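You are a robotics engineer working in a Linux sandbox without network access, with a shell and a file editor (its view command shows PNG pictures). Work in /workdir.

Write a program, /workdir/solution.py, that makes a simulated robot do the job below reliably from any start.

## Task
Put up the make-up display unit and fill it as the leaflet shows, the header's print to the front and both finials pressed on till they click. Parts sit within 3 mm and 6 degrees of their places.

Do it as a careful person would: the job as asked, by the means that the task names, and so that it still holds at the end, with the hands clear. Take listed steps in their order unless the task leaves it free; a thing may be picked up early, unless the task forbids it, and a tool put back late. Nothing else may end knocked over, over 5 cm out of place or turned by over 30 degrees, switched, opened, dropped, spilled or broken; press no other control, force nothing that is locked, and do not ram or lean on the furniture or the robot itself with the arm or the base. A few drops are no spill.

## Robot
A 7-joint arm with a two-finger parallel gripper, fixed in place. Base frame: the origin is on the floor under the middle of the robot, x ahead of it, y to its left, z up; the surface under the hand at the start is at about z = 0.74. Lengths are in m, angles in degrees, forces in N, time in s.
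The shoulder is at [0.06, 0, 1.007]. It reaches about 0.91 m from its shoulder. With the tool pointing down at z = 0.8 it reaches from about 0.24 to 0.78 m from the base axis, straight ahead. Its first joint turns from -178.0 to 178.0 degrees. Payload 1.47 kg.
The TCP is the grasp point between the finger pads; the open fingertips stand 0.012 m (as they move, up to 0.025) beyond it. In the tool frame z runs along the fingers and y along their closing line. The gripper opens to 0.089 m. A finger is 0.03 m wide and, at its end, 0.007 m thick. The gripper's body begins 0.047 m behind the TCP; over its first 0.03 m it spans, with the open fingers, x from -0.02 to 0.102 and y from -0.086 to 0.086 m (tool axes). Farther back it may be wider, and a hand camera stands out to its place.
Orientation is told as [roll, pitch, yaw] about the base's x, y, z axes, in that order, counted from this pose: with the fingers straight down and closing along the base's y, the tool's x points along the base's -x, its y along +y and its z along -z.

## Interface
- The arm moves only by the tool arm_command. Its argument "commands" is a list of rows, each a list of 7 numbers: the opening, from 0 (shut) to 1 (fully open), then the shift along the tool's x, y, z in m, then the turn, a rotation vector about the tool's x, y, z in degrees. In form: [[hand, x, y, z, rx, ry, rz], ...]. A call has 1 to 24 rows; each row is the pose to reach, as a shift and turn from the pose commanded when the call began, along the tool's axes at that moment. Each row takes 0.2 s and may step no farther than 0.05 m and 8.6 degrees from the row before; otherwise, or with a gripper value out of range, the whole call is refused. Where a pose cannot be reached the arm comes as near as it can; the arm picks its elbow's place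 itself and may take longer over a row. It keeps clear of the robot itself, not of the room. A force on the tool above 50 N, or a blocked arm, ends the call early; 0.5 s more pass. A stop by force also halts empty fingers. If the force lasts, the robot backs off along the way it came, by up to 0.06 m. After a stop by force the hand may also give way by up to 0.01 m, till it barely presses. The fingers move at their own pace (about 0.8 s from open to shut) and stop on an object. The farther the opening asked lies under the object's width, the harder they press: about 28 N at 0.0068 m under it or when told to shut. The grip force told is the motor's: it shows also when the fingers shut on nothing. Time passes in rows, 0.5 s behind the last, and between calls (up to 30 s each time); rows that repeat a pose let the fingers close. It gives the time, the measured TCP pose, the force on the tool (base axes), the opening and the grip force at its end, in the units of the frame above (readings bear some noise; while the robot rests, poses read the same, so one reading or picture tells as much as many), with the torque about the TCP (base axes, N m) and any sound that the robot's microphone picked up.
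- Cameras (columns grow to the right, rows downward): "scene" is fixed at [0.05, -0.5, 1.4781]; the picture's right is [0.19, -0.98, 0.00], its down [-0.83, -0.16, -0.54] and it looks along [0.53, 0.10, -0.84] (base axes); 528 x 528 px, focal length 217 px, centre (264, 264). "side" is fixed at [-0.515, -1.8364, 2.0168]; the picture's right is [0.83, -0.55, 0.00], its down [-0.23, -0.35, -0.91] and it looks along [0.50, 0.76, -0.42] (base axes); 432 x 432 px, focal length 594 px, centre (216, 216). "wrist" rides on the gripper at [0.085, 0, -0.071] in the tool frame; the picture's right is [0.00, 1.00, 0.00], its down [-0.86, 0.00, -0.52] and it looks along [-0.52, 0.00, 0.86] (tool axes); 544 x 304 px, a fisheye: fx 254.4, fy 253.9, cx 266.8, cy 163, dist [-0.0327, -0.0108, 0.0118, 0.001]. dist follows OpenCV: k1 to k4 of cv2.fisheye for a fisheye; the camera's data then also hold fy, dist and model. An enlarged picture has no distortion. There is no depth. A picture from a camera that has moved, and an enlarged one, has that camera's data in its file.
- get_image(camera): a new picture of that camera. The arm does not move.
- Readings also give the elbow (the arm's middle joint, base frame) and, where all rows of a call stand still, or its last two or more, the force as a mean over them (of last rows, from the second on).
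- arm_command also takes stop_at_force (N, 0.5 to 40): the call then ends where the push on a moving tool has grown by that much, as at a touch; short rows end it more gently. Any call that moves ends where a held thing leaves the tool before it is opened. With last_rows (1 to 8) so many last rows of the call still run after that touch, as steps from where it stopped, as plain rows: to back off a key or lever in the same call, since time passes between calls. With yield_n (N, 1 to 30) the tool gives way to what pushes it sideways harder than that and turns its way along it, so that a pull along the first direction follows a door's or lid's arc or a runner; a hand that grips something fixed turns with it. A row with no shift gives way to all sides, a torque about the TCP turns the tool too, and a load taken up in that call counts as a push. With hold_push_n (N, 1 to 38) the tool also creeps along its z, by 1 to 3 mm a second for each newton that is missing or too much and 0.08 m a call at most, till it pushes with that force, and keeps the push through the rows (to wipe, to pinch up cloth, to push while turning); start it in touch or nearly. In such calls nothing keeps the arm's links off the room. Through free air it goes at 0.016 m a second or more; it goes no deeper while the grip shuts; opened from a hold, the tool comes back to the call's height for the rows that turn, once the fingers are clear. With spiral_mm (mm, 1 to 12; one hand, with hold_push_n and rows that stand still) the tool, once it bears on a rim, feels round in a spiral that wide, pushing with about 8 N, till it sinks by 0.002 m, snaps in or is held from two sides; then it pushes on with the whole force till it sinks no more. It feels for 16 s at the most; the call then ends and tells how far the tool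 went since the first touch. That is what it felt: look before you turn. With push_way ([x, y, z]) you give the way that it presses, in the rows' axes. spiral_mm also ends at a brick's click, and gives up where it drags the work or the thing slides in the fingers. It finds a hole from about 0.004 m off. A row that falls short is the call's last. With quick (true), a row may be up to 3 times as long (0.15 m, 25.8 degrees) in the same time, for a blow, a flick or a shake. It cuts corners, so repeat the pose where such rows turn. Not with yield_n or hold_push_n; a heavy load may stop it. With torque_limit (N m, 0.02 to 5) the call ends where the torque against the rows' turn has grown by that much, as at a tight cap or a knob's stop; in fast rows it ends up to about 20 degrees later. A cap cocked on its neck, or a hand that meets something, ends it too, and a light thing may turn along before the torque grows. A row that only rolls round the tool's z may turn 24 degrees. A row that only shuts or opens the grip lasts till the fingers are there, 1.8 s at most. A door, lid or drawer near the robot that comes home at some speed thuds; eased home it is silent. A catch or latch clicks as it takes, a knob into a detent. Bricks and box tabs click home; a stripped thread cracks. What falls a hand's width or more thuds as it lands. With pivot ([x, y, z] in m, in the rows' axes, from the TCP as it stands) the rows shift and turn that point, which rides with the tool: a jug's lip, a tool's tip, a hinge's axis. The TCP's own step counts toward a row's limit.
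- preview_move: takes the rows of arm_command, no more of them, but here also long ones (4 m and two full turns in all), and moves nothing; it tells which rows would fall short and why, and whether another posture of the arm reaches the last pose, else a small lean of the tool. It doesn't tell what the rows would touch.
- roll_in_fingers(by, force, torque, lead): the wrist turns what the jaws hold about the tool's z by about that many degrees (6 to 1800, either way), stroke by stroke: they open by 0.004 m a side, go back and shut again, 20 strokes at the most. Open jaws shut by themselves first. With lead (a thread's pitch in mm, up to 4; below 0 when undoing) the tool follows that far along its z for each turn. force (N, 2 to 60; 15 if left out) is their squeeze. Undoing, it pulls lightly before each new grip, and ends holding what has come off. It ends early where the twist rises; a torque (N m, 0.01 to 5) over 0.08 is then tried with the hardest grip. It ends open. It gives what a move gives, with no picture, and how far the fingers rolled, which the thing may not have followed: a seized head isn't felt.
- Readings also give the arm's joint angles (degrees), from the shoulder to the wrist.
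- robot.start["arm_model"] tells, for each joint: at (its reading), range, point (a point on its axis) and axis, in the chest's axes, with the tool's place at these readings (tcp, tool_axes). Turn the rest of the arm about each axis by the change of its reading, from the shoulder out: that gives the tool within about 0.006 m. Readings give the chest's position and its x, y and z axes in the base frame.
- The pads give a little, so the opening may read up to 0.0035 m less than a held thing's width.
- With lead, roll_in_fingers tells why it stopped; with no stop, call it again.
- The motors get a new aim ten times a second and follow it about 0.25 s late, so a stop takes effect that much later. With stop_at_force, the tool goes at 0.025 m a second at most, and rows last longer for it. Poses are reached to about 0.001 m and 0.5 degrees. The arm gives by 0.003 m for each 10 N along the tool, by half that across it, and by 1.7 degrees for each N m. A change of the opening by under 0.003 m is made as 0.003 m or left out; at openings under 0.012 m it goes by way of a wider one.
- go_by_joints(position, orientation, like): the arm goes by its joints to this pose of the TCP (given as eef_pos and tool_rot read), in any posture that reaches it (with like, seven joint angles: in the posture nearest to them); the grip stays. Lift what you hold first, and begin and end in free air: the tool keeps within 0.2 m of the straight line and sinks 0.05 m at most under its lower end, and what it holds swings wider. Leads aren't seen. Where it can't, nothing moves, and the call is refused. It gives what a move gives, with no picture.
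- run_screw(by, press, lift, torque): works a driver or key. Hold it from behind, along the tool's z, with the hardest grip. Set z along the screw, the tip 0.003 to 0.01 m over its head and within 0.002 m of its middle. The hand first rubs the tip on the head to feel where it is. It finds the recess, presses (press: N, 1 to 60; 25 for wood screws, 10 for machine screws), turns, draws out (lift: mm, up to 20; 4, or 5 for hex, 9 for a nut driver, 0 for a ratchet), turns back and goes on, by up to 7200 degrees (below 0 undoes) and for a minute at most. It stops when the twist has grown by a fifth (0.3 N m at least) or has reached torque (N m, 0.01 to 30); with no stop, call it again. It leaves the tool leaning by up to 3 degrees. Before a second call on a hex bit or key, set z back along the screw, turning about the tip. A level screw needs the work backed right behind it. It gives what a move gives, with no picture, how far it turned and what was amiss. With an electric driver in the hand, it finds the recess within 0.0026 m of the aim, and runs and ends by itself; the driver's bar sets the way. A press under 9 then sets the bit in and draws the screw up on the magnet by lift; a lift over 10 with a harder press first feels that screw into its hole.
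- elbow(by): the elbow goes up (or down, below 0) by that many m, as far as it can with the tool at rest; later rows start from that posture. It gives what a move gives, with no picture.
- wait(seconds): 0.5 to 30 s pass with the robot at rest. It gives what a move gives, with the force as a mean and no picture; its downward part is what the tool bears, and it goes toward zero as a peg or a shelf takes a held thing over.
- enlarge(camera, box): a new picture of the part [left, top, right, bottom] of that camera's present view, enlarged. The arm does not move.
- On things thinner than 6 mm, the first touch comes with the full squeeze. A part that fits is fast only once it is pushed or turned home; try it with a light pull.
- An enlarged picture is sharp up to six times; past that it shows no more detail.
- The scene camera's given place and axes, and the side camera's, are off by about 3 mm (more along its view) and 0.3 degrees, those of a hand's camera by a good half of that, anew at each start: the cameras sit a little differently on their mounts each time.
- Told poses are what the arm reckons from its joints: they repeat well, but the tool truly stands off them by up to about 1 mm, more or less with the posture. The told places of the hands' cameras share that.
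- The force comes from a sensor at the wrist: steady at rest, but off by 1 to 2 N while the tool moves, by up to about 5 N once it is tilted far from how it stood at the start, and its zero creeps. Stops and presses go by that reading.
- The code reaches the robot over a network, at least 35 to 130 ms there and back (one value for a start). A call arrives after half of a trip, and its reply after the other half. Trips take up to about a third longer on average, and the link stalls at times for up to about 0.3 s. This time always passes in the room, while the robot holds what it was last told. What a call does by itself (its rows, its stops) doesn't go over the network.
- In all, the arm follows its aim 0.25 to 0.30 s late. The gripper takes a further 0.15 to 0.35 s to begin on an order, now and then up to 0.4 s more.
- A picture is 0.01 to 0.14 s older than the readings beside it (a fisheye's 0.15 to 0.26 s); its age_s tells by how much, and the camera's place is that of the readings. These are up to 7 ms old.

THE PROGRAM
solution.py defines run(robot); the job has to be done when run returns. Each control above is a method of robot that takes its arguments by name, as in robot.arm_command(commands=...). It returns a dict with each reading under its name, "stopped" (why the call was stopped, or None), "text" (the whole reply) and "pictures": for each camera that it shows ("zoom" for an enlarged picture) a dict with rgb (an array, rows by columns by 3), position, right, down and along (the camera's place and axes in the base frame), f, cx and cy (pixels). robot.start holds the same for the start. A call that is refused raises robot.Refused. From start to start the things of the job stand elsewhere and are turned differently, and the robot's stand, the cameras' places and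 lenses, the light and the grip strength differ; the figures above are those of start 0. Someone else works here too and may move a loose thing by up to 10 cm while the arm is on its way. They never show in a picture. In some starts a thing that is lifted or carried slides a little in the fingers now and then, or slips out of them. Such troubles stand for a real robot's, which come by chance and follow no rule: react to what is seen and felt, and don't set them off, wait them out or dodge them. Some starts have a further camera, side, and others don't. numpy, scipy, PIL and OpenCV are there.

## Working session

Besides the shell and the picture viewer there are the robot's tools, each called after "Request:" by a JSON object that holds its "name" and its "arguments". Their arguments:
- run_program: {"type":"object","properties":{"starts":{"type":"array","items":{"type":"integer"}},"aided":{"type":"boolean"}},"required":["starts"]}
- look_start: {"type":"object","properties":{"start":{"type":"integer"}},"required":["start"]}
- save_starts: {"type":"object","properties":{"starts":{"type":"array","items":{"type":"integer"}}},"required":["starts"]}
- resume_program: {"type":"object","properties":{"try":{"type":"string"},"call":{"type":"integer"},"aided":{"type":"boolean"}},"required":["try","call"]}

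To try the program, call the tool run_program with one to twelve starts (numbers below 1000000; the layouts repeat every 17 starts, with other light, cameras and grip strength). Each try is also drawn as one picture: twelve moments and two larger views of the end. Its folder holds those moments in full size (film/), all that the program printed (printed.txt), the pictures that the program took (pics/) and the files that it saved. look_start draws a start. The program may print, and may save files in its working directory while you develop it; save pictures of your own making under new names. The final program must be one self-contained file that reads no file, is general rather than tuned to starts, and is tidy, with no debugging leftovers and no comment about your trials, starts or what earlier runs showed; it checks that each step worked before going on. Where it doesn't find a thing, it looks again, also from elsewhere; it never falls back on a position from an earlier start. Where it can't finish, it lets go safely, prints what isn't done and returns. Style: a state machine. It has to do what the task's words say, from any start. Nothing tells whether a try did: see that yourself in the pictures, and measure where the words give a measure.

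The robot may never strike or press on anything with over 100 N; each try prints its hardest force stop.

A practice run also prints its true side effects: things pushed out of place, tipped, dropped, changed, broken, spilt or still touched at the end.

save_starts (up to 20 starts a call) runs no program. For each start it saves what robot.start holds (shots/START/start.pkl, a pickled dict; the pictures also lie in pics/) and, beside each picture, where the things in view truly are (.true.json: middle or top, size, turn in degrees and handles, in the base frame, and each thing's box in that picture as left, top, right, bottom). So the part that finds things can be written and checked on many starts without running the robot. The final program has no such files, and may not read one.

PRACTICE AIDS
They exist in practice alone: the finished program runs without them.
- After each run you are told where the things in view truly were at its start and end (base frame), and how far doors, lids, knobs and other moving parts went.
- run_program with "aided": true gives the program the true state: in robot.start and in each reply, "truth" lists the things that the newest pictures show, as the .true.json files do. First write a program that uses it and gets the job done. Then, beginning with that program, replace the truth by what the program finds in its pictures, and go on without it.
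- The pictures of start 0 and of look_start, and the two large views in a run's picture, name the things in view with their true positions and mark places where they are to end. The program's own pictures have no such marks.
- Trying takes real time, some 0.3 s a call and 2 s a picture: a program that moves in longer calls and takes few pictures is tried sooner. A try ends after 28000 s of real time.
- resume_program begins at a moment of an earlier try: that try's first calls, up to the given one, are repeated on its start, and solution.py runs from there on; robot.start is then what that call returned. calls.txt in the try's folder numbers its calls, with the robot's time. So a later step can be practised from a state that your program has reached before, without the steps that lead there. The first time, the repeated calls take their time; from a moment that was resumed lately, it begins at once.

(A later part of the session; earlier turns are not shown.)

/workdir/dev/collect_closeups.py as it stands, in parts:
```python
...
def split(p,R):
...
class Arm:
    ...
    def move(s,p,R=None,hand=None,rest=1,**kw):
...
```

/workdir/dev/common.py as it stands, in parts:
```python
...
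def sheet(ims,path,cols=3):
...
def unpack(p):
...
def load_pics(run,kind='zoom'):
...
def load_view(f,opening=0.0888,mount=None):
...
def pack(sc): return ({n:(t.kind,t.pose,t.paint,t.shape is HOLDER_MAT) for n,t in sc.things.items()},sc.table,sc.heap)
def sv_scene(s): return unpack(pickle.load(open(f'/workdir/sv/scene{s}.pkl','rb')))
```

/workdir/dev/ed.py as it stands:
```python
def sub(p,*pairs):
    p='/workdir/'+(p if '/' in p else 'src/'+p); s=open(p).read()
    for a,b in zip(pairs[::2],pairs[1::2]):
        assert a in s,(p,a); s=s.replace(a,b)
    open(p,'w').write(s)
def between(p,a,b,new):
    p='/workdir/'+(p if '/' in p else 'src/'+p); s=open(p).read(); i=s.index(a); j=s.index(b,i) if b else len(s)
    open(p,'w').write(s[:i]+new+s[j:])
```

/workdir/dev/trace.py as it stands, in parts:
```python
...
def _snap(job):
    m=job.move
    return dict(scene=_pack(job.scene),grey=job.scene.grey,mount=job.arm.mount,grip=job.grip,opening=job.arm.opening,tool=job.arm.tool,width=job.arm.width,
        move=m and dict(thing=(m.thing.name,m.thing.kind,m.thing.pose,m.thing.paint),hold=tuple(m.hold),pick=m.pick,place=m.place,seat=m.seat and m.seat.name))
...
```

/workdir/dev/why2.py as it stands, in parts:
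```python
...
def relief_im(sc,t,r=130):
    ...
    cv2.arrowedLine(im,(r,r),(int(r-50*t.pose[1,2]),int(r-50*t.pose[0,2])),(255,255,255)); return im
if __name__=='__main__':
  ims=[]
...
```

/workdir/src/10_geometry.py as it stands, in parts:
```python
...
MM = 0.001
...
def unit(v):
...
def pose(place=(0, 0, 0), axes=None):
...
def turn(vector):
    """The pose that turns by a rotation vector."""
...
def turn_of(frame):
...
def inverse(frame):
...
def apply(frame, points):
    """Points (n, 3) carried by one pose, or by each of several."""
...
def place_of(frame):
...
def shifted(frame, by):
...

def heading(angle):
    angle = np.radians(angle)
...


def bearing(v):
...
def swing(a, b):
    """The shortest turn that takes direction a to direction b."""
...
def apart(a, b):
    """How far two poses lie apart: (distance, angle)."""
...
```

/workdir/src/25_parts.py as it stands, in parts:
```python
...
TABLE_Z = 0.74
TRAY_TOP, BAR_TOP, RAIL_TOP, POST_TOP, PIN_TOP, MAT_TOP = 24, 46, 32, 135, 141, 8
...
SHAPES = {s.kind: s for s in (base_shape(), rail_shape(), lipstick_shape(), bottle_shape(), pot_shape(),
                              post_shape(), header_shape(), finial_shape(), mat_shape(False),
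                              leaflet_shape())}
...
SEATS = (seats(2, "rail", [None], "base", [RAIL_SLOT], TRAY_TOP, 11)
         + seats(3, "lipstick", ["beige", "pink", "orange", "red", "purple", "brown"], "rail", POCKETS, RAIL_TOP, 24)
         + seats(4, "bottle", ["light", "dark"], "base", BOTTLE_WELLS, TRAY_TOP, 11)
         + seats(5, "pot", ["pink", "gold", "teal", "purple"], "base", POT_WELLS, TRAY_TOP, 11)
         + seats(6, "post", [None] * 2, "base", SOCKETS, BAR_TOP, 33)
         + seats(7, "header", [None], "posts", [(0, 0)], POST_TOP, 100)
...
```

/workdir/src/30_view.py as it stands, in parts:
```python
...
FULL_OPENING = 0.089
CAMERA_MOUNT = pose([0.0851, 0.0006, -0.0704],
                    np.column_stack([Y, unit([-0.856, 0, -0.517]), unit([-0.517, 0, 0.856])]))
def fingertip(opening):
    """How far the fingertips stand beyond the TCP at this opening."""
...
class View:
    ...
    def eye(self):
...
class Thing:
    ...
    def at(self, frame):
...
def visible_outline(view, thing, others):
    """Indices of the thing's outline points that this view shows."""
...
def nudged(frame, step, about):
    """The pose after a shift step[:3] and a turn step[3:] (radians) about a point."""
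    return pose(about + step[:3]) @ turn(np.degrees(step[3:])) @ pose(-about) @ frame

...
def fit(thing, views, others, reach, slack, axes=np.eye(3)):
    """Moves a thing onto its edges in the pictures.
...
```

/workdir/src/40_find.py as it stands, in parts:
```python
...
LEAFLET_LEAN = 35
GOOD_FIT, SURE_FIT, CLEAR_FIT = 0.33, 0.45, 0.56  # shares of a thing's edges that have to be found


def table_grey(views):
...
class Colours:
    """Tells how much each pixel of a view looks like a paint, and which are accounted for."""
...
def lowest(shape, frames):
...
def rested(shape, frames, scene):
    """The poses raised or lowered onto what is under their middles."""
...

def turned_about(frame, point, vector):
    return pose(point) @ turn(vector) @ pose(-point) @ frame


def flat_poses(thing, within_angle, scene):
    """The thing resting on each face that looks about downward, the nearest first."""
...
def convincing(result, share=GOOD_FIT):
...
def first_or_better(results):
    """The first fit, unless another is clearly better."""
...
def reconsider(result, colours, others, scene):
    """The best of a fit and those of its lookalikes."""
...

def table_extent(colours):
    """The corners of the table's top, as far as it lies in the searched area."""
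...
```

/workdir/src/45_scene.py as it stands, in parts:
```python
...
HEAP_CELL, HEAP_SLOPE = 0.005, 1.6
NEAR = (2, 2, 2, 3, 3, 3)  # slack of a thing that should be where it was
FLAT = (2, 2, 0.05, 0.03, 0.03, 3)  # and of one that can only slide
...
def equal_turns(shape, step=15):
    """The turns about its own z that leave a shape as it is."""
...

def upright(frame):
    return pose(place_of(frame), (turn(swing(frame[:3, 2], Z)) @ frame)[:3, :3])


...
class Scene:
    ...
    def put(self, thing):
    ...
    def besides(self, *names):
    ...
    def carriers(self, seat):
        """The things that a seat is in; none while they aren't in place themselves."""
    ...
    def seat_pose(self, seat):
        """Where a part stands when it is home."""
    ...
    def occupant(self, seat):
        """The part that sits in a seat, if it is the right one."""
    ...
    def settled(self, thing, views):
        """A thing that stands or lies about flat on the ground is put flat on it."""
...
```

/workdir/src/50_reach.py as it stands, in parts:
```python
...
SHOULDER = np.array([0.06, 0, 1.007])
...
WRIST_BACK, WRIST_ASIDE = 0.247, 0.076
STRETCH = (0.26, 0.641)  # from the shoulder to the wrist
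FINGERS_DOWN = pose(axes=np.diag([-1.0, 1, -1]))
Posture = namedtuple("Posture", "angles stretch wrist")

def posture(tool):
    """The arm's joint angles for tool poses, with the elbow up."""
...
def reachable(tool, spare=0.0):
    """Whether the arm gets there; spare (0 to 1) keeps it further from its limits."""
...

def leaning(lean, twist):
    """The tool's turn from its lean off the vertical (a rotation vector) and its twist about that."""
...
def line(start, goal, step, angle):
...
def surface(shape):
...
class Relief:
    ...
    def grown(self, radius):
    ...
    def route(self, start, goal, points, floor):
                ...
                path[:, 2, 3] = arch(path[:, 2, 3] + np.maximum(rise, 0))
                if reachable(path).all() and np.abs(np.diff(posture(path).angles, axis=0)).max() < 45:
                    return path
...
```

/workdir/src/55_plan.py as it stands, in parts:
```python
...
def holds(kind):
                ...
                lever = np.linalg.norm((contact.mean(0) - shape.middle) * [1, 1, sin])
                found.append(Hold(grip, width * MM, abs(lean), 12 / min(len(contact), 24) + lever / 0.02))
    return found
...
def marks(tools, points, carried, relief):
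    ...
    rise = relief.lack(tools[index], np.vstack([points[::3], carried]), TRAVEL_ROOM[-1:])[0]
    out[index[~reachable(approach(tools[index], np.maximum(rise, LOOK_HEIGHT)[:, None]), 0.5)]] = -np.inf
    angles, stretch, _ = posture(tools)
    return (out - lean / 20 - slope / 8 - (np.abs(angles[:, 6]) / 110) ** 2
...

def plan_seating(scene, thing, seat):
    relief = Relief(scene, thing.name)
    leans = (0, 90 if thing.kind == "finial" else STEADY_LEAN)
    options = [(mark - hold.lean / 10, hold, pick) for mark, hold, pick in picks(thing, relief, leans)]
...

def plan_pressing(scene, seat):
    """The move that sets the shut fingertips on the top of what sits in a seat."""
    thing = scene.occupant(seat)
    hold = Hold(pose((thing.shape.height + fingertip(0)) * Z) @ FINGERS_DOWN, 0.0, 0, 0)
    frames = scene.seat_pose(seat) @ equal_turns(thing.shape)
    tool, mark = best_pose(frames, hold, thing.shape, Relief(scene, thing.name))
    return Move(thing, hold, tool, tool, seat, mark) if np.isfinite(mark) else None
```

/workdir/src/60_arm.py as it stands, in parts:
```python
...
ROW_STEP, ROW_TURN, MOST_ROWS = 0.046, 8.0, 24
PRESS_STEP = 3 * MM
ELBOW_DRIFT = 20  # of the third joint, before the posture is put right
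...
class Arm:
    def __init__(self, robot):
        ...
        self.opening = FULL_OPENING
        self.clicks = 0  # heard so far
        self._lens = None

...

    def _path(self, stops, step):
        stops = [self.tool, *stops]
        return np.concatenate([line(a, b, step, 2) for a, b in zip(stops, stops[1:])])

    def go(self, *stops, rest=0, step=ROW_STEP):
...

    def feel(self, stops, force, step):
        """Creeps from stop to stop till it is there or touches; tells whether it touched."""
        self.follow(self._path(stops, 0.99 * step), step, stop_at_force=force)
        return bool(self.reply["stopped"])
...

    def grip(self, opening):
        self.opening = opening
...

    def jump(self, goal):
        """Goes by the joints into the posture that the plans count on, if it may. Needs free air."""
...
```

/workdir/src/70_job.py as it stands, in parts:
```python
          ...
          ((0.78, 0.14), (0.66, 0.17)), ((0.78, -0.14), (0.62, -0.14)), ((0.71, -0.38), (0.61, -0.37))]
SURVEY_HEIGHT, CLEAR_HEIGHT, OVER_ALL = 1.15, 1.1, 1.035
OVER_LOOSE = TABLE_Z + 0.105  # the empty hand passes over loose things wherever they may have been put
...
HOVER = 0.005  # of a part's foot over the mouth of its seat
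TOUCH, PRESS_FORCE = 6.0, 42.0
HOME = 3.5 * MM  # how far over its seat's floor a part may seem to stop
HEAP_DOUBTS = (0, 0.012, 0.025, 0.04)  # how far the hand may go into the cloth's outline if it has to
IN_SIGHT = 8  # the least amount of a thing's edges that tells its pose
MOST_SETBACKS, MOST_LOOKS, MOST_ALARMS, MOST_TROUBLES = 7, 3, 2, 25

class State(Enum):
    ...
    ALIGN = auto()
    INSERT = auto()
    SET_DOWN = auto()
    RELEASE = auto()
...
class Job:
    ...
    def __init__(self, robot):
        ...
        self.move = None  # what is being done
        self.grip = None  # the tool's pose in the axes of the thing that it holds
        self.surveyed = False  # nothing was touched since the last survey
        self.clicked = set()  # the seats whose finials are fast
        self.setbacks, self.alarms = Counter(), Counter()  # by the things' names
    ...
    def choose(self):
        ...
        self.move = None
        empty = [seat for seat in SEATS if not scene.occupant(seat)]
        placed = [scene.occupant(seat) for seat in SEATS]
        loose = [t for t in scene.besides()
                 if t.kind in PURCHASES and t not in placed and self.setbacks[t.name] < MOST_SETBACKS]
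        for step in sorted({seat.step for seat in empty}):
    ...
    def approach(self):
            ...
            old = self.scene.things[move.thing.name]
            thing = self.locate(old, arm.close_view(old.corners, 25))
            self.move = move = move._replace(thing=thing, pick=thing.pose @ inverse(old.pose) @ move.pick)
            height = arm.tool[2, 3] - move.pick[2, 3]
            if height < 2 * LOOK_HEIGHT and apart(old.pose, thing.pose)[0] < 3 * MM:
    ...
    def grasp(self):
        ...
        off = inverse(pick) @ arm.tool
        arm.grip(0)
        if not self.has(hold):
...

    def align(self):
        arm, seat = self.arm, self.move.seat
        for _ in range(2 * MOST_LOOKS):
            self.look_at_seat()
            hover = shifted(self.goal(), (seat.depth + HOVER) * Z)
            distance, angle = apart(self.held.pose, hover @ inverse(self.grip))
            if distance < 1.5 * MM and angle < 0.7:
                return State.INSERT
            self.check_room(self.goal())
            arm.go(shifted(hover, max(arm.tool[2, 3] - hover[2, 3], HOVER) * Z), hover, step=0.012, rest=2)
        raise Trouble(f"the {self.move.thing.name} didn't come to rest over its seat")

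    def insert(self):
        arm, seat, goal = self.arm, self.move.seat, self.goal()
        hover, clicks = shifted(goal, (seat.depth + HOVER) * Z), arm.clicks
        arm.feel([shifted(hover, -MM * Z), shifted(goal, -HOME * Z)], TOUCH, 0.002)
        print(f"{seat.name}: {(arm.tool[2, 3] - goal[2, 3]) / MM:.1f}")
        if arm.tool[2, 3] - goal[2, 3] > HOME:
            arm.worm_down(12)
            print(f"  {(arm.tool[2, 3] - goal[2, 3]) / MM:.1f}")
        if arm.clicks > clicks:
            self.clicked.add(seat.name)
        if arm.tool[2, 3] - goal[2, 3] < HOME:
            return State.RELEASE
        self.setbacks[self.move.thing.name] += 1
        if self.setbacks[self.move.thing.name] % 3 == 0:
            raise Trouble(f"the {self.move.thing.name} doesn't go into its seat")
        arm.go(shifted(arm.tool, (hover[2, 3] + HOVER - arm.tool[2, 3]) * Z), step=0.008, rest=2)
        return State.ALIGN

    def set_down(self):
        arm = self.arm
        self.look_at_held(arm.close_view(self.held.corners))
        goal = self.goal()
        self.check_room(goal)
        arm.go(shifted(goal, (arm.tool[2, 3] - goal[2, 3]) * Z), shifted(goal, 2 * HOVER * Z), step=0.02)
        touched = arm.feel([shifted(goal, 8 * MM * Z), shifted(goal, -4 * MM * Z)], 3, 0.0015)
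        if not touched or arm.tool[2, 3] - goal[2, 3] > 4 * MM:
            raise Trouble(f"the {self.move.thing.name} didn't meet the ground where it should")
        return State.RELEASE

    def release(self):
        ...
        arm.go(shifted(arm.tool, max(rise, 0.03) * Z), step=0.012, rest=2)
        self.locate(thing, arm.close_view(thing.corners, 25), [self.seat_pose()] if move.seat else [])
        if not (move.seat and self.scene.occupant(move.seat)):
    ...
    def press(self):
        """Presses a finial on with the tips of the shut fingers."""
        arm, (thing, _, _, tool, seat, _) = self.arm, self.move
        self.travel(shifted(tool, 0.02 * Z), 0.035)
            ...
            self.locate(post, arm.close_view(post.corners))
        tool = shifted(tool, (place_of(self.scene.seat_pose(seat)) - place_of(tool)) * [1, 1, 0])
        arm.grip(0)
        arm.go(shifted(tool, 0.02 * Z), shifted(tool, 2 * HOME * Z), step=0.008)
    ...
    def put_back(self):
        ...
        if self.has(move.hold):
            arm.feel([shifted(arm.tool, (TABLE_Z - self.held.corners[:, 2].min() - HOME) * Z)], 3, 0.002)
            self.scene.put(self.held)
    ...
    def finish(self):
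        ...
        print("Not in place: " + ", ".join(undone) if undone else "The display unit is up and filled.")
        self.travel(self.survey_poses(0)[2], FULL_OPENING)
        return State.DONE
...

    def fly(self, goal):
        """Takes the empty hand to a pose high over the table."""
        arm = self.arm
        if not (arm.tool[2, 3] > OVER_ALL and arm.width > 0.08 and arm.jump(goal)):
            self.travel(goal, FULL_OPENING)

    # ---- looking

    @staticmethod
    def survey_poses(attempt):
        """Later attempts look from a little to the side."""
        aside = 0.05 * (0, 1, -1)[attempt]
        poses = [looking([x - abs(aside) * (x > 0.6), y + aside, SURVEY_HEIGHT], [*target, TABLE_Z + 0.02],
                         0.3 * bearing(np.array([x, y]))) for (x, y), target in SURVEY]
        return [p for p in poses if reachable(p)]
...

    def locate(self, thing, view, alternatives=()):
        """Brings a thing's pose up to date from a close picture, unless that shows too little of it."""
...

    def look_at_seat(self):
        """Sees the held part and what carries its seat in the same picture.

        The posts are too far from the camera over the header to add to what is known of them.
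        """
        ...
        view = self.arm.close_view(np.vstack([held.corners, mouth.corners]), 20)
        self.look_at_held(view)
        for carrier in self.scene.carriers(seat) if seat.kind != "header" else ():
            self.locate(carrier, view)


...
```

```bash
cd /workdir && cat > /tmp/e.py <<'EOF'
exec(open('/workdir/dev/ed.py').read())
import re
# the grip moves into Arm
s=open('src/70_job.py').read()
s=s.replace('arm.grip(','arm.open_to(').replace("        self.grip = None  # the tool's pose in the axes of the thing that it holds\n",'').replace('self.grip','self.arm.grip')
open('src/70_job.py','w').write(s)
s=open('dev/trace.py').read().replace('job.grip','job.arm.grip').replace('self.grip','self.arm.grip'); open('dev/trace.py','w').write(s)
s=open('dev/mkresume.py').read().replace('self.grip','self.arm.grip'); open('dev/mkresume.py','w').write(s)
sub('60_arm.py','def grip(self, opening)','def open_to(self, opening)',
'''        self.clicks = 0  # heard so far
''','''        self.grip = None  # the tool's pose in the axes of the thing that it holds
        self.clicks = 0  # heard so far
''','''        return np.concatenate([line(a, b, step, 2) for a, b in zip(stops, stops[1:])])
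''','''        return self.within_reach(np.concatenate([line(a, b, step, 2) for a, b in zip(stops, stops[1:])]))
''','''    def _path(self''','''    def within_reach(self, poses):
        return drawn_in(poses, np.zeros(3) if self.grip is None else place_of(inverse(self.grip)))

    def _path(self''',
'''    def feel(self, stops, force, step):''','''    def feel(self, stops, force, step, rest=0):''','step, stop_at_force=force)','step, rest, stop_at_force=force)',
'''    def jump(self, goal):''','''    def withdraw(self):
        """Goes up and then in toward the shoulder, each as far as the arm can."""
        self.follow(line(self.tool, shifted(self.tool, max(CLEAR_HEIGHT - self.tool[2, 3], 0) * Z), 0.01, 2))
        inner = 0.45 * heading(bearing(place_of(self.tool))) + CLEAR_HEIGHT * Z
        self.follow(line(self.tool, shifted(self.tool, inner - place_of(self.tool)), 0.01, 2))

    def jump(self, goal):''',
'PRESS_STEP = 3 * MM','CLEAR_HEIGHT = 1.1\nPRESS_STEP = 3 * MM')
sub('10_geometry.py','''def heading(''','''def turned_about(frame, point, vector):
    return pose(point) @ turn(vector) @ pose(-point) @ frame


def heading(''')
sub('40_find.py','''def turned_about(frame, point, vector):
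    return pose(point) @ turn(vector) @ pose(-point) @ frame


''','')
sub('30_view.py','return pose(about + step[:3]) @ turn(np.degrees(step[3:])) @ pose(-about) @ frame','return shifted(turned_about(frame, about, np.degrees(step[3:])), step[:3])')
sub('50_reach.py','''def leaning(''','''def drawn_in(tools, foot=(0, 0, 0)):
    """Leans the poses that are just out of reach toward the shoulder, about a point in the tool's axes."""
    pivots = apply(tools, np.array([foot]))[..., 0, :]
    _, stretch, wrist = posture(tools)
    lever = np.maximum(wrist[..., 2] - pivots[..., 2], 0.1)
    angle = np.clip(np.degrees((stretch - STRETCH[1] + 0.004) / lever), 0, MOST_DRAW)
    return turned_about(tools, pivots, angle[..., None] * unit(np.cross(Z, SHOULDER - wrist)))


def leaning(''','''STRETCH = (0.26, 0.641)  # from the shoulder to the wrist
''','''STRETCH = (0.26, 0.641)  # from the shoulder to the wrist
MOST_DRAW = 4.5  # how far the hand may lean to get over the edge of its reach
''','if reachable(path).all() and','if reachable(drawn_in(path[1:])).all() and')
sub('55_plan.py','''    out[index[~reachable(approach(tools[index], np.maximum(rise, LOOK_HEIGHT)[:, None]), 0.5)]] = -np.inf
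''','''    if len(index):
        raised = approach(tools[index], np.maximum(rise, LOOK_HEIGHT)[:, None])
        out[index[~reachable(drawn_in(raised), 0.5)]] = -np.inf
''')
between('55_plan.py','def plan_pressing(',None,'''def plan_pressing(scene, seat):
    """The move that sets the shut fingertips on the top of what sits in a seat, upright if the arm can."""
    thing = scene.occupant(seat)
    frames = scene.seat_pose(seat) @ equal_turns(thing.shape)
    for lean in (0, MOST_DRAW):
        grip = pose(thing.shape.height * Z) @ FINGERS_DOWN @ turn(lean * Y) @ pose(-fingertip(0) * Z)
        hold = Hold(grip, 0.0, lean, 0)
        tool, mark = best_pose(frames, hold, thing.shape, Relief(scene, thing.name))
        if np.isfinite(mark):
            return Move(thing, hold, tool, tool, seat, mark)
    return None
''')
sub('55_plan.py','''def plan_seating(scene, thing, seat):
    relief = Relief(scene, thing.name)
''','''def is_blocked(scene, thing, seat):
    """Whether another thing lies over a seat."""
    relief = Relief(scene, thing.name, "base", *(carrier.name for carrier in scene.carriers(seat)))
    return relief.lack(scene.seat_pose(seat)[None], surface(thing.shape), [(0, -5)]).max() > 0


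def plan_seating(scene, thing, seat):
    if is_blocked(scene, thing, seat):
        return None
    relief = Relief(scene, thing.name)
''')
sub('45_scene.py','''def upright(frame):
    return pose(place_of(frame), (turn(swing(frame[:3, 2], Z)) @ frame)[:3, :3])
''','''def levelled(frame):
    """A pose that is nearly upright, put upright and, if it is near one, on a level that things stand on."""
    off = min(LEVELS - frame[2, 3], key=abs)
    return shifted(turned_about(frame, place_of(frame), swing(frame[:3, 2], Z)), off * (abs(off) < 2.5 * MM) * Z)
''','''NEAR = (''','''LEVELS = TABLE_Z + np.array([0, MAT_TOP, 13, 21, 48, 148]) * MM  # the table, the mats and the seats' floors
NEAR = (''')
s=open('src/40_find.py').read().replace('''def table_extent(''','''def fit_held(thing, view, others):
    """The fit of a thing that may have slid and turned between the pads; None if the picture doesn't tell."""
    axes = view.tool[:3, :3]
    still = fit(thing, [view], others, 0.002, (0.5, 0.5, 1, 0.5, 0.5, 0.5), axes)
    if still.amount < IN_SIGHT:
        return None
    if still.weakest > CLEAR_FIT + 0.1:
        return still

    def worth(result):
        distance, angle = apart(*(inverse(t.pose) @ view.tool for t in (thing, result.thing)))
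        return (result.share + result.weakest) / 2 - 4 / (result.amount + 4) - 3 * distance - 0.003 * angle

    slides = (view.tool @ pose([x * MM, 0, z * MM]) @ turn(angle * Y) @ inverse(view.tool)
              for x, z, angle in product((0, -7, 7), (-6, 0, 6, 12, 18), (0, -10, 10, -22, 22)))
    slid = max((fit(thing.at(slide @ thing.pose), [view], others, 0.004, (3, 0.5, 3, 0.5, 4, 0.5), axes)
                for slide in slides), key=worth)
    if convincing(slid, CLEAR_FIT) and worth(slid) > worth(still) + 0.08:
        return slid
    return still if convincing(still, SURE_FIT) else None


def table_extent(''')
open('src/40_find.py','w').write(s)

sub('70_job.py','SURVEY_HEIGHT, CLEAR_HEIGHT, OVER_ALL = 1.15, 1.1, 1.035','SURVEY_HEIGHT, OVER_ALL = 1.15, 1.035',
'''    INSERT = auto()
''','''    THREAD = auto()
    INSERT = auto()
''','''HEAP_DOUBTS =''','''HOPS = (0, 1, -1, 0.5, -0.5, 2, -2, 0, 1.5, -1.5)  # where a corner of the header tries for its groove (mm)
HEAP_DOUBTS =''',
'''        empty = [seat for seat in SEATS if not scene.occupant(seat)]
''','''        empty = [seat for seat in SEATS if not scene.occupant(seat)]
        if any(seat.kind == "header" for seat in empty):  # the finials would shut its grooves
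            empty = [seat for seat in empty if seat.kind != "finial"]
''','self.locate(old, arm.close_view(old.corners, 25))','self.locate(old, arm.close_view(old.corners, 25), loose=True)',
'self.locate(thing, arm.close_view(thing.corners, 25), [self.seat_pose()] if move.seat else [])',
'self.locate(thing, arm.close_view(thing.corners, 25), [self.seat_pose()] if move.seat else [], loose=True)',
'''        tool = shifted(tool, (place_of(self.scene.seat_pose(seat)) - place_of(tool)) * [1, 1, 0])
''','''        tool = self.seat_pose() @ hold.grip
''','arm, (thing, _, _, tool, seat, _) = self.arm, self.move','arm, (thing, hold, _, tool, seat, _) = self.arm, self.move',
'back = move.thing.pose @ self.arm.grip','back = move.pick @ inverse(move.hold.grip) @ arm.grip',
'''        arm.go(shifted(goal, (arm.tool[2, 3] - goal[2, 3]) * Z), shifted(goal, 2 * HOVER * Z), step=0.02)
        touched = arm.feel([shifted(goal, 8 * MM * Z), shifted(goal, -4 * MM * Z)], 3, 0.0015)
''','''        arm.go(shifted(goal, (arm.tool[2, 3] - goal[2, 3]) * Z), step=0.02)
        touched = (arm.feel([shifted(goal, 8 * MM * Z)], TOUCH, 0.005)
                   or arm.feel([shifted(goal, -4 * MM * Z)], LIGHT_TOUCH, 0.0015))
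''','* Z)], 3, 0.002)','* Z)], LIGHT_TOUCH, 0.002)','TOUCH, PRESS_FORCE = 6.0, 42.0','LIGHT_TOUCH, TOUCH, PRESS_FORCE = 3.0, 6.0, 42.0',
'self.travel(self.survey_poses(0)[2], FULL_OPENING)','self.fly(self.survey_poses(0)[2])')
between('70_job.py','    def align(self):','    def set_down(','''    def align(self):
        arm, seat = self.arm, self.move.seat
        for _ in range(2 * MOST_LOOKS):
            self.look_at_seat()
            hover = shifted(self.goal(), (seat.depth + HOVER) * Z)
            distance, angle = apart(self.held.pose, arm.within_reach(hover) @ inverse(arm.grip))
            if distance < 1.5 * MM and angle < 0.7:
                return State.THREAD if seat.kind == "header" else State.INSERT
            self.check_room(self.goal())
            arm.go(shifted(hover, max(arm.tool[2, 3] - hover[2, 3], HOVER) * Z), step=0.012)
            if arm.feel([hover], TOUCH, 0.005, rest=2):
                arm.go(shifted(arm.tool, 0.02 * Z), step=0.012, rest=2)
        raise Trouble(f"the {self.move.thing.name} didn't come to rest over its seat")

    def thread(self):
        """Leads the header's corners into the grooves one after the other.

        The posts rock in their sockets and would follow a corner that rubs on
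        them, so a corner that doesn't go in is lifted before it tries again.
        """
        arm, half = self.arm, self.move.thing.shape.halves[0, 0]
        mouth = shifted(self.seat_pose(), self.move.seat.depth * Z)
        side = np.sign(mouth[:3, 0] @ (SHOULDER - posture(arm.tool).wrist))

        def tool_at(outward, first, second):
            """From how far the first corner is pushed outward, and each corner's (across, up), in mm."""
            corner, other = np.array([side * half, 0, 0]), np.array([-side * half, 0, 0])
            shift, reach = np.array([side * outward, *first]) * MM, np.array([side * outward, *second]) * MM
            tilt = swing(other - corner, other + reach - corner - shift)
            return mouth @ shifted(turned_about(np.eye(4), corner, tilt), shift) @ arm.grip

        def lower(high, low):
            for hop in HOPS:
                arm.go(high(hop), step=0.004)
                if not arm.feel([low(hop)], LIGHT_TOUCH, 0.0012):
                    return hop
                arm.go(high(hop), step=0.004)
            raise Trouble("the header doesn't find the grooves")

        found = lower(lambda hop: tool_at(-2.5, (hop, 4), (0, 17)), lambda hop: tool_at(-2.5, (hop, -8), (0, 5)))
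        lower(lambda hop: tool_at(1.5, (found, -8), (hop, 5)), lambda hop: tool_at(1.5, (found, -8), (hop, -8)))
        return State.INSERT

    def insert(self):
        arm, seat, goal = self.arm, self.move.seat, self.goal()
        height, clicks = arm.tool[2, 3] - goal[2, 3], arm.clicks
        arm.feel([shifted(goal, (height - MM) * Z), shifted(goal, -HOME * Z)], TOUCH, 0.002)
        if arm.tool[2, 3] - goal[2, 3] > HOME:
            arm.worm_down(12)
        if arm.clicks > clicks:
            self.clicked.add(seat.name)
        if arm.tool[2, 3] - goal[2, 3] < HOME:
            return State.RELEASE
        self.setbacks[self.move.thing.name] += 1
        arm.go(shifted(arm.tool, (goal[2, 3] + seat.depth + 2 * HOVER - arm.tool[2, 3]) * Z), step=0.008, rest=2)
        if self.setbacks[self.move.thing.name] % 3 == 0:
            raise Trouble(f"the {self.move.thing.name} doesn't go into its seat")
        return State.ALIGN

''')
between('70_job.py','    def fly(self','    # ---- looking','''    def fly(self, goal):
        """Takes the empty hand to a pose high over the table."""
        arm = self.arm
        if arm.tool[2, 3] > OVER_ALL and arm.width > 0.08 and arm.jump(goal):
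            return
        try:
            self.travel(goal, FULL_OPENING)
        except Trouble:
            arm.withdraw()
            arm.open_to(FULL_OPENING)
            if arm.tool[2, 3] < OVER_ALL or not arm.jump(goal):
                raise

''')
between('70_job.py','    def locate(','    def look_at_seat(','''    def locate(self, thing, view, alternatives=(), loose=False):
        """Brings a thing's pose up to date from a close picture, unless that shows too little of it."""
        others, results = self.hiding(thing), []
        for frame, reach in product([thing.pose, *alternatives], (0.002, 0.005)):
            flat = thing.at(frame).tilt < 1.5
            results.append(fit(thing.at(levelled(frame) if flat else frame), [view], others, reach,
                               (3, 3, 0.5, 0.2, 0.2, 3) if flat else (3, 3, 1, 2, 2, 3)))
        result = first_or_better(results)
        if results[0].amount < IN_SIGHT:
            return thing
        if loose and thing.kind != "header" and not convincing(result, CLEAR_FIT):
            result = reconsider(result, [Colours(view, self.scene.grey)], others, self.scene)
            result = result._replace(thing=self.scene.settled(result.thing, [view]))
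        if not convincing(result, SURE_FIT if loose else GOOD_FIT):
            raise Trouble(f"the {thing.name} isn't where it was")
        self.scene.put(result.thing)
        return result.thing

    def look_at_held(self, view):
        """Brings the grip up to date: a thing may slide and turn between the pads."""
        self.check_hold()
        thing = self.move.thing.at(view.tool @ inverse(self.arm.grip))
        result = fit_held(thing, view, self.hiding(thing))
        if result:
            self.arm.grip = inverse(result.thing.pose) @ view.tool

''')
sub('70_job.py','''            self.move = move = move._replace(thing=thing, pick=thing.pose @ inverse(old.pose) @ move.pick)
''','''            if abs(thing.tilt - old.tilt) > 4 or apart(old.pose, thing.pose)[1] > 15:
                self.setbacks[thing.name] += 1
                return State.CHOOSE
            self.move = move = move._replace(thing=thing, pick=thing.pose @ inverse(old.pose) @ move.pick)
''')
EOF
python3 /tmp/e.py; cat > dev/heldtest.py <<'EOF'
exec(open('/workdir/dev/common.py').read())
rng=np.random.default_rng(1)
def cases(run):
    fs=load_pics(run); eyes=np.array([json.load(open(f))['position'] for f in fs]); snaps=sorted(glob.glob(f'/workdir/runs/{run}/dbg/*.pkl'))
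    for f in snaps:
        if f.endswith(('_align.pkl','_insert.pkl','_set_down.pkl')):
            d=pickle.load(open(f,'rb')); e=np.linalg.norm(eyes-place_of(d['tool']@CAMERA_MOUNT),axis=1)
            if e.min()<0.0004:
                n,k,P,paint=d['move']['thing']; v=load_view(fs[e.argmin()],d['width'],d['mount'])
                yield os.path.basename(f)[:-4],Thing(n,SHAPES[k],v.tool@inverse(d['grip']),paint),v,unpack(d['scene']).besides(n)
def diff(a,b,v):
    A,B=inverse(v.tool)@a.pose,inverse(v.tool)@b.pose; return (place_of(B)-place_of(A))[[0,2]]*1000,turn_of(B@inverse(A))[1]
for run in sys.argv[1:]:
    ok=n=0
    for name,t,v,o in cases(run):
        r=fit_held(t,v,o); 
        if r is None: print(run,name,t.name,'NONE'); continue
        d,a=diff(t,r.thing,v)
        if abs(d).max()>1.6 or abs(a)>1.2: print(run,name,t.name,'moved',d.round(1),'%.1f'%a,'%.2f %.2f %.0f'%r[1:])
        if os.environ.get('P'):
            g=-v.tool[2,:3]*[1,0,1]; s=unit(g)*rng.uniform(2,14)*MM; ang=rng.choice([0,0,rng.uniform(-12,12)])
            w=r.thing.at(v.tool@pose(-s)@turn(ang*Y)@inverse(v.tool)@r.thing.pose); r2=fit_held(w,v,o); n+=1
            d,a=diff(r.thing,r2.thing if r2 else w,v)
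            if abs(d[0])>1.2 or abs(d[1])>2.5 or abs(a)>1.5: print('   ',name,t.name,'slide %.0f %.0f'%(np.linalg.norm(s)*1000,ang),'err',d.round(1),'%.1f'%a,r2 and '%.2f %.2f %.0f'%r2[1:],'vs %.2f %.2f %.0f'%r[1:])
            else: ok+=1
    print(run,ok,'/',n)
EOF
export OMP_NUM_THREADS=1; P=1 python3 dev/heldtest.py 019_start{5,6} >/tmp/o1 2>&1 & P=1 python3 dev/heldtest.py 019_start3 > /tmp/o2 2>&1; wait; cat /tmp/o1 /tmp/o2 | cut -c1-150
```

```text
    0213_insert red lipstick slide 11 1 err [-0.4  1.7] 2.0 0.86 0.87 34 vs 0.85 0.87 34
    0318_insert orange lipstick slide 11 0 err [-20.8  -3.6] -29.5 0.76 0.77 20 vs 0.71 0.71 8
    0388_align teal pot slide 10 7 err [ 0.5 -0.1] 3.4 0.82 0.84 37 vs 0.83 0.85 37
    0482_insert header slide 12 9 err [9.2 0.9] 2.9 0.93 0.93 48 vs 0.93 0.93 48
    0501_align left finial slide 10 -6 err [-0.3 -2.6] -21.9 0.60 0.59 26 vs 0.55 0.56 19
    0504_insert left finial slide 5 8 err [ 0.4 -0. ] 2.2 0.59 0.58 19 vs 0.53 0.54 19
019_start5 28 / 34
019_start6 0165_set_down purple lipstick moved [-2.2  1.6] 0.5 0.85 0.85 40
    0233_insert purple lipstick slide 9 8 err [ 31.6 -20.7] 33.7 0.64 0.62 24 vs 0.72 0.72 8
019_start6 0249_align light bottle moved [ 1.6 15.7] 0.3 0.80 0.79 61
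019_start6 15 / 16
019_start3 0166_set_down red lipstick moved [-0.8 -1.7] -0.1 0.84 0.68 38
    0166_set_down red lipstick slide 4 0 err [-1.3  1.4] -1.1 0.90 0.92 38 vs 0.84 0.68 38
    0186_insert red lipstick slide 14 0 err [-9.   4.2] -2.5 0.76 0.77 13 vs 0.68 0.68 8
    0288_align teal pot slide 4 8 err [ 0.7 -0.3] 3.4 0.85 0.87 35 vs 0.86 0.87 36
    0291_insert teal pot slide 10 7 err [ 0.7 -0.4] 3.3 0.81 0.81 27 vs 0.82 0.81 27
    0371_insert left finial slide 11 0 err [  0.  -10.6] 0.0 None vs 0.52 0.53 19
019_start3 23 / 28
```

```bash
cd /workdir && cat > /tmp/e.py <<'EOF'
exec(open('/workdir/dev/ed.py').read())
sub('40_find.py','''    if still.amount < IN_SIGHT:
        return None
    if still.weakest > CLEAR_FIT + 0.1:
        return still
''','''    if still.amount < IN_SIGHT:
        return still._replace(thing=thing)
    if still.weakest > CLEAR_FIT + 0.1:
        return still
    if len(visible_outline(view, thing, others)) < 0.8 * len(visible_outline(view, thing, [])):
        return still if convincing(still, CLEAR_FIT) else None
''')
sub('70_job.py','''        if result:
            self.arm.grip = inverse(result.thing.pose) @ view.tool
''','''        if result:
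            self.arm.grip = inverse(result.thing.pose) @ view.tool
        return result is not None
''','''"""Brings the grip up to date: a thing may slide and turn between the pads."""''','''"""Brings the grip up to date; tells whether the picture allowed that."""''',
'''        self.look_at_held(view)
        for carrier in self.scene.carriers(seat) if seat.kind != "header" else ():
            self.locate(carrier, view)
''','''        seen = self.look_at_held(view)
        for carrier in self.scene.carriers(seat) if seat.kind != "header" else ():
            self.locate(carrier, view)
        return seen
''','''        The posts are too far from the camera over the header to add to what is known of them.''','''        The header hides the posts.''',
'''        for _ in range(2 * MOST_LOOKS):
            self.look_at_seat()
''','''        for look in range(2 * MOST_LOOKS):
            if not self.look_at_seat() and look == 1:
                arm.go(shifted(arm.tool, LOOK_HEIGHT * Z), step=0.012, rest=2)
                self.look_at_seat()
''','''IN_SIGHT = 8  # the least amount of a thing's edges that tells its pose
''','')
sub('40_find.py','''that have to be found
''','''that have to be found
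IN_SIGHT = 8  # the least amount of them that tells its pose
''')
sub('55_plan.py','lever / 0.02))','lever / (0.01 if offset else 0.02)))')
EOF
python3 /tmp/e.py; cat > dev/simplan.py <<'EOF'
exec(open('/workdir/dev/common.py').read())
class R: start={}
def step(j,tool):
    sc=j.scene; j.surveyed=True
    if j.choose() is not State.APPROACH: return None
    m=j.move; up=approach(m.pick,LOOK_HEIGHT); pts=hand_around(m.hold)
    r1=Relief(sc).route(tool,up,pts[::2],OVER_LOOSE); del sc.things[m.thing.name]
    r2=Relief(sc).route(shifted(m.pick,0.025*Z),shifted(m.place,((m.seat.depth if m.seat else 0)+HOVER)*Z),np.vstack([pts,apply(inverse(m.hold.grip),surface(m.thing.shape))])[::2],TABLE_Z)
    sc.put(m.thing.at(m.place@inverse(m.hold.grip)))
    if not m.seat: j.setbacks[m.thing.name]+=1
    return m,f"{m.thing.name}{'' if m.seat else '>down' if sc.things[m.thing.name].tilt>45 else '>up'} m{m.mark:.1f} l{m.hold.lean}"+' NOROUTE1'*(r1 is None)+' NOROUTE2'*(r2 is None)
if __name__=='__main__':
  for s in map(int,sys.argv[1].split(',')):
    j=Job(R()); j.scene=sc=sv_scene(s); j.clicked={s.name for s in SEATS}; t0=time.time(); out=[]; tool=Job.survey_poses(0)[2]
    for _ in range(40):
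        r=step(j,tool)
        if not r: break
        m,txt=r; tool=shifted(m.place,0.04*Z)
        if m.mark<float(os.environ.get('M',4)) or not m.seat or 'NOR' in txt or m.hold.lean>15 or m.thing.kind=='header': out.append(txt+(' off%.0f'%(m.hold.grip[0,3]*1000) if m.thing.kind=='header' else ''))
    print(s,'%.0fs'%(time.time()-t0),'UNDONE',[x.name for x in SEATS if not sc.occupant(x)],[x.name for x in SEATS[-2:] if sc.occupant(x) and not plan_pressing(sc,x)],'; '.join(out),flush=True)
EOF
export OMP_NUM_THREADS=1; python3 dev/simplan.py 3,$(seq -s, 1700 1707) > /tmp/o1 2>&1 & python3 dev/simplan.py $(seq -s, 1708 1716) >/tmp/o2 2>&1; wait; cat /tmp/o1 /tmp/o2 | sed 's/ lipstick//g'
```

```text
3 16s UNDONE [] [] red>up m5.4 l60; header m5.6 l15 off-26
1700 11s UNDONE [] [] header m9.6 l0 off-20
1701 17s UNDONE [] [] light bottle>up m3.3 l45; purple pot>up m8.2 l15; header m8.1 l15 off-6
1702 14s UNDONE [] [] beige>up m4.9 l75; header m9.7 l0 off-20
1703 15s UNDONE [] [] red>up m5.4 l60; header m7.4 l15 off-6
1704 17s UNDONE [] ['left finial'] brown>up m4.8 l75; purple>up m-0.6 l60; header m12.8 l0 off0
1705 110s UNDONE [] [] orange>down m5.8 l105; orange>up m5.8 l60; red>down m-2.1 l75; red>up m6.0 l75; gold pot>up m10.2 l15; header m12.2 l0 off0
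1706 13s UNDONE [] [] purple>up m5.0 l75; right post m4.2 l30; header m8.6 l15 off-6
1707 17s UNDONE [] [] pink>up m5.2 l60; dark bottle>up m4.5 l60; header m12.0 l0 off0
1708 50s UNDONE [] [] pink>up m5.4 l60; orange>up m4.0 l60; beige>down m-4.7 l135; beige m2.7 l30; header m5.9 l15 off-26
1709 22s UNDONE [] [] orange>down m6.0 l105; orange>up m6.0 l45; teal pot>up m9.9 l15; header m12.1 l0 off0
1710 11s UNDONE [] [] header m7.8 l15 off-6
1711 19s UNDONE [] [] red>up m5.9 l75; purple>up m1.6 l75; light bottle>up m5.4 l60; header m12.3 l0 off0
1712 14s UNDONE [] [] light bottle>up m5.4 l60; header m12.4 l0 off0
1713 35s UNDONE [] [] purple>down m5.8 l105; purple>up m5.8 l60; brown>down m5.8 l90; brown m2.6 l30; right post>up m12.9 l0; gold pot>up m4.3 l30; header m12.3 l0 off0
1714 17s UNDONE [] [] beige>up m5.0 l75; pink pot>up m11.6 l15; header m11.6 l0 off0
1715 13s UNDONE [] [] dark bottle>up m5.4 l60; header m12.2 l0 off0
1716 35s UNDONE [] [] orange>up m5.9 l75; red>down m5.8 l90; red>up m5.8 l60; beige>down m5.8 l105; beige>up m5.8 l60; pink pot>up m11.0 l15; header m9.7 l0 off-20
```

```bash
cd /workdir && grep -n -e "plan.*finial" -e "plan.*header" -e SOUND runs/019_start4/log.txt | cut -c1-140; cat > /tmp/e.py <<'EOF'
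exec(open('/workdir/dev/ed.py').read())
between('55_plan.py','def plan_pressing(',None,'''def plan_pressing(scene, seat):
    """The move that sets the shut fingertips on the top of what sits in a seat; leaning ones bear with their edge."""
    thing = scene.occupant(seat)
    frames = scene.seat_pose(seat) @ equal_turns(thing.shape)
    for lean in (0, 6, -6, 12, -12, 20, -20):
        bearing_point = np.array([-np.sign(lean) * (PAD_HALF - 3 * MM), 0, fingertip(0)])
        hold = Hold(pose(thing.shape.height * Z) @ FINGERS_DOWN @ turn(lean * Y) @ pose(-bearing_point), 0.0, lean, 0)
        tool, mark = best_pose(frames, hold, thing.shape, Relief(scene, thing.name))
        if np.isfinite(mark):
            return Move(thing, hold, tool, tool, seat, mark)
    return None
''')
EOF
python3 /tmp/e.py; cat > dev/simdrop.py <<'EOF'
exec(open('/workdir/dev/simplan.py').read().split("if __name__")[0]); exec(open('/workdir/dev/why2.py').read().split("\n",1)[1].split("if __name__")[0])
def make(layouts):
  for s in layouts:
    rng=np.random.default_rng(s); j=Job(R()); j.scene=sc=sv_scene(s); j.clicked={x.name for x in SEATS}; tool=Job.survey_poses(0)[2]; cases=[]
    for _ in range(40):
        r=step(j,tool)
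        if not r: break
        m=r[0]; t=m.thing
        if not m.seat or t.kind in('header','rail'): continue
        rel=Relief(sc,t.name); h=rel.grown(0)
        for _ in range(200):
            p=t.middle+rng.uniform(0.05,1)*(sc.things[t.name].middle-t.middle)+rng.normal(size=3)*0.025
            tilt=rng.choice([0,90,180],p={'pot':[.6,.15,.25],'finial':[.5,.5,0]}.get(t.kind,[.1,.9,0]))
            P=rested(t.shape,pose(p)@turn(rng.uniform(0,360)*Z)@turn(tilt*X)@turn(90*rng.integers(4)*Z)@pose(-t.shape.middle),sc)
            if rel.lack(P[None],surface(t.shape),[(0,0)]).max()<0.5*MM:
                d=pack(sc); d[0][t.name]=(t.kind,P,t.paint,False); cases.append((s,t.name,d)); break
    pickle.dump(cases,open(f'/workdir/sv/drops{s}.pkl','wb'))
def test(layouts,only=None):
  ims=[];n=bad=0; fails=[]
  for s in layouts:
    for i,(s,name,d) in enumerate(pickle.load(open(f'/workdir/sv/drops{s}.pkl','rb'))):
        if only and f'{s}:{i}' not in only: continue
        j=Job(R()); j.scene=sc=unpack(d); j.clicked={x.name for x in SEATS}; t=sc.things[name]; out=[]; im=relief_im(sc,t,90); n+=1
        seat=[x for x in SEATS if (x.kind,x.paint)==(t.kind,t.paint)]
        for o in sc.besides(name):
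            if o.kind in PURCHASES and not any(sc.occupant(x) is o for x in SEATS) and np.linalg.norm(o.middle-t.middle)>0.15: j.setbacks[o.name]=99
        done=False
        for _ in range(5):
            r=step(j,Job.survey_poses(0)[2])
            if not r: break
            out.append(r[1]); done=r[0].seat is not None and r[0].thing.name==name
            if done or (r[0].seat and r[0].seat.step>seat[0].step): break
        if not done or only:
            bad+=not done; print(f'{s}:{i}',name,'tilt %.0f z %.0f'%(t.tilt,(lowest(t.shape,t.pose)-.74)*1000),'' if done else 'FAIL',out,flush=True)
            if not done: cv2.putText(im,f'{s}:{i}',(3,12),0,0.45,(255,255,255)); ims.append(im)
  print(bad,'of',n)
  if ims: sheet(ims,f'/workdir/v/{os.environ.get("O","a")}.png',6)
L=list(map(int,sys.argv[2].split(',')))
make(L) if sys.argv[1]=='make' else test(L,sys.argv[3:])
EOF
export OMP_NUM_THREADS=1; (python3 dev/simdrop.py make 1700,1702,1703,1704; python3 dev/simdrop.py test 1700,1702,1703,1704) > /tmp/o1 2>&1 & (python3 dev/simdrop.py make 1707,1710,1712,1715; O=b python3 dev/simdrop.py test 1707,1710,1712,1715) >/tmp/o2 2>&1; wait; cat /tmp/o1 /tmp/o2 | sed 's/ lipstick//g' | cut -c1-170
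```

```text
1081:   plan header -> header mark 12.8 lean 0 w 0.004 grip [ 0.  0. 93.] q7 55/-6 cpu 0.5
1114:   plan left finial -> right finial mark 11.0 lean 0 w 0.0245 grip [ 0.  0. 30.] q7 -49/-6 cpu 1.5
1149:   plan left finial -> right finial mark 6.8 lean 0 w 0.0 grip [ 0.  0. 45.] q7 -5/-5 cpu 0.1
1164:   SOUND ['heard: snap']
1700:3 red tilt 90 z 24 FAIL []
1700:15 right finial tilt 90 z 24 FAIL []
1702:0 pink tilt 90 z 0 FAIL ['right finial>up m12.4 l0']
1702:15 right finial tilt 90 z 46 FAIL []
1703:15 right finial tilt 90 z 0 FAIL []
1704:1 pink tilt 90 z 24 FAIL []
1704:15 right finial tilt 90 z 0 FAIL []
7 of 64
1707:15 right finial tilt 90 z 46 FAIL []
1 of 64
```

```bash
cd /workdir && OMP_NUM_THREADS=1 python3 dev/simdrop.py test 1700,1702,1703,1704,1707 1700:3 1700:15 1702:0 1702:15 1703:15 1704:1 1704:15 1707:15 1700:14 1702:14 1703:14 | cut -c1-150; python3 - <<'EOF'
exec(open('/workdir/dev/common.py').read())
print([(h.lean,(place_of(h.grip)*1000).round().tolist(),round(h.cost,1)) for h in holds('finial') if h.grip[1,3]>=0])
EOF
```

```text
1700:3 red lipstick tilt 90 z 24 FAIL []
1700:14 left finial tilt 90 z 8  ['right finial m11.9 l0', 'left finial m-3.7 l90']
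1700:15 right finial tilt 90 z 24 FAIL []
1702:0 pink lipstick tilt 90 z 0 FAIL ['right finial>up m12.4 l0']
1702:14 left finial tilt 90 z 8  ['right finial m11.6 l0', 'left finial m-3.1 l90']
1702:15 right finial tilt 90 z 46 FAIL []
1703:14 left finial tilt 90 z 8  ['right finial m10.9 l0', 'left finial m-7.9 l90']
1703:15 right finial tilt 90 z 0 FAIL []
1704:1 pink lipstick tilt 90 z 24 FAIL []
1704:15 right finial tilt 90 z 0 FAIL []
1707:15 right finial tilt 90 z 46 FAIL []
8 of 11
[(150, [-0.0, 10.0, -8.0], np.float64(0.9)), (150, [-0.0, 10.0, -11.0], np.float64(1.1)), (150, [-0.0, 15.0, -8.0], np.float64(1.1)), (150, [-0.0, 15.0, -11.0], np.float64(1.5)), (150, [-0.0, 19.0, -8.0], np.float64(1.3)), (150, [-0.0, 19.0, -11.0], np.float64(1.9)), (135, [-0.0, 13.0, -1.0], np.float64(1.0)), (135, [-0.0, 13.0, -4.0], np.float64(1.0)), (135, [-0.0, 13.0, -10.0], np.float64(1.2)), (135, [-0.0, 13.0, -14.0], np.float64(1.7)), (135, [-0.0, 18.0, -1.0], np.float64(1.0)), (135, [-0.0, 18.0, -4.0], np.float64(1.0)), (135, [-0.0, 18.0, -10.0], np.float64(1.7)), (135, [-0.0, 22.0, -1.0], np.float64(1.2)), (135, [-0.0, 22.0, -4.0], np.float64(1.4)), (120, [-0.0, 14.0, 6.0], np.float64(1.0)), (120, [-0.0, 14.0, 4.0], np.float64(1.0)), (120, [-0.0, 14.0, -2.0], np.float64(1.0)), (120, [-0.0, 14.0, -7.0], np.float64(1.0)), (120, [-0.0, 18.0, 6.0], np.float64(1.0)), (120, [-0.0, 18.0, 4.0], np.float64(1.0)), (120, [-0.0, 18.0, -2.0], np.float64(1.0)), (120, [-0.0, 18.0, -7.0], np.float64(1.2)), (120, [-0.0, 22.0, 6.0], np.float64(1.3)), (120, [-0.0, 22.0, 4.0], np.float64(1.0)), (120, [-0.0, 22.0, -2.0], np.float64(1.6)), (120, [-0.0, 25.0, 4.0], np.float64(1.9)), (105, [-0.0, 13.0, 14.0], np.float64(1.2)), (105, [-0.0, 13.0, 12.0], np.float64(1.1)), (105, [-0.0, 13.0, 6.0], np.float64(1.0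)), (105, [-0.0, 13.0, 1.0], np.float64(1.0)), (105, [-0.0, 17.0, 14.0], np.float64(1.4)), (105, [-0.0, 17.0, 12.0], np.float64(1.1)), (105, [-0.0, 17.0, 6.0], np.float64(1.0)), (105, [-0.0, 17.0, 1.0], np.float64(1.0)), (105, [-0.0, 21.0, 14.0], np.float64(1.5)), (105, [-0.0, 21.0, 12.0], np.float64(1.2)), (105, [-0.0, 21.0, 6.0], np.float64(1.0)), (105, [-0.0, 21.0, 1.0], np.float64(1.0)), (105, [-0.0, 24.0, 14.0], np.float64(1.5)), (105, [-0.0, 24.0, 12.0], np.float64(1.3)), (105, [-0.0, 24.0, 6.0], np.float64(1.2)), (105, [-0.0, 24.0, 1.0], np.float64(2.0)), (90, [-0.0, 9.0, 19.0], np.float64(1.4)), (90, [-0.0, 9.0, 13.0], np.float64(1.0)), (90, [-0.0, 9.0, 8.0], np.float64(1.0)), (90, [-0.0, 14.0, 19.0], np.float64(1.4)), (90, [-0.0, 14.0, 13.0], np.float64(1.0)), (90, [-0.0, 14.0, 8.0], np.float64(1.0)), (90, [-0.0, 18.0, 19.0], np.float64(1.4)), (90, [-0.0, 18.0, 13.0], np.float64(1.0)), (90, [-0.0, 18.0, 8.0], np.float64(1.0)), (90, [-0.0, 21.0, 19.0], np.float64(1.4)), (90, [-0.0, 21.0, 13.0], np.float64(1.0)), (90, [-0.0, 21.0, 8.0], np.float64(1.0)), (75, [-0.0, 13.0, 24.0], np.float64(1.7)), (75, [-0.0, 13.0, 18.0], np.float64(1.1)), (75, [-0.0, 13.0, 14.0], np.float64(1.0)), (75, [-0.0, 17.0, 24.0], np.float64(1.5)), (75, [-0.0, 17.0, 18.0], np.float64(1.0)), (75, [-0.0, 17.0, 14.0], np.float64(1.0)), (75, [-0.0, 21.0, 24.0], np.float64(1.7)), (75, [-0.0, 21.0, 18.0], np.float64(1.1)), (75, [-0.0, 21.0, 14.0], np.float64(1.0)), (60, [-0.0, 14.0, 29.0], np.float64(1.4)), (60, [-0.0, 14.0, 23.0], np.float64(1.0)), (60, [-0.0, 14.0, 18.0], np.float64(1.0)), (60, [-0.0, 18.0, 23.0], np.float64(1.4)), (60, [-0.0, 18.0, 18.0], np.float64(1.0)), (60, [-0.0, 22.0, 18.0], np.float64(1.7)), (45, [-0.0, 13.0, 26.0], np.float64(1.2)), (45, [-0.0, 13.0, 21.0], np.float64(1.0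)), (45, [-0.0, 18.0, 21.0], np.float64(1.2)), (45, [-0.0, 22.0, 21.0], np.float64(1.7)), (30, [-0.0, 10.0, 26.0], np.float64(1.2)), (30, [-0.0, 10.0, 22.0], np.float64(0.9)), (30, [-0.0, 15.0, 26.0], np.float64(1.5)), (30, [-0.0, 15.0, 22.0], np.float64(1.1)), (30, [-0.0, 19.0, 22.0], np.float64(1.2)), (15, [-0.0, 6.0, 31.0], np.float64(1.7)), (15, [-0.0, 6.0, 25.0], np.float64(1.0)), (15, [-0.0, 6.0, 21.0], np.float64(0.9)), (15, [-0.0, 10.0, 25.0], np.float64(1.0)), (15, [-0.0, 10.0, 21.0], np.float64(0.9)), (15, [-0.0, 14.0, 25.0], np.float64(1.1)), (15, [-0.0, 14.0, 21.0], np.float64(0.9)), (15, [-0.0, 17.0, 25.0], np.float64(1.5)), (15, [-0.0, 17.0, 21.0], np.float64(1.6)), (0, [0.0, 0.0, 30.0], np.float64(1.5)), (0, [0.0, 0.0, 28.0], np.float64(1.1)), (0, [0.0, 0.0, 22.0], np.float64(0.9)), (0, [0.0, 0.0, 17.0], np.float64(0.9))]
```

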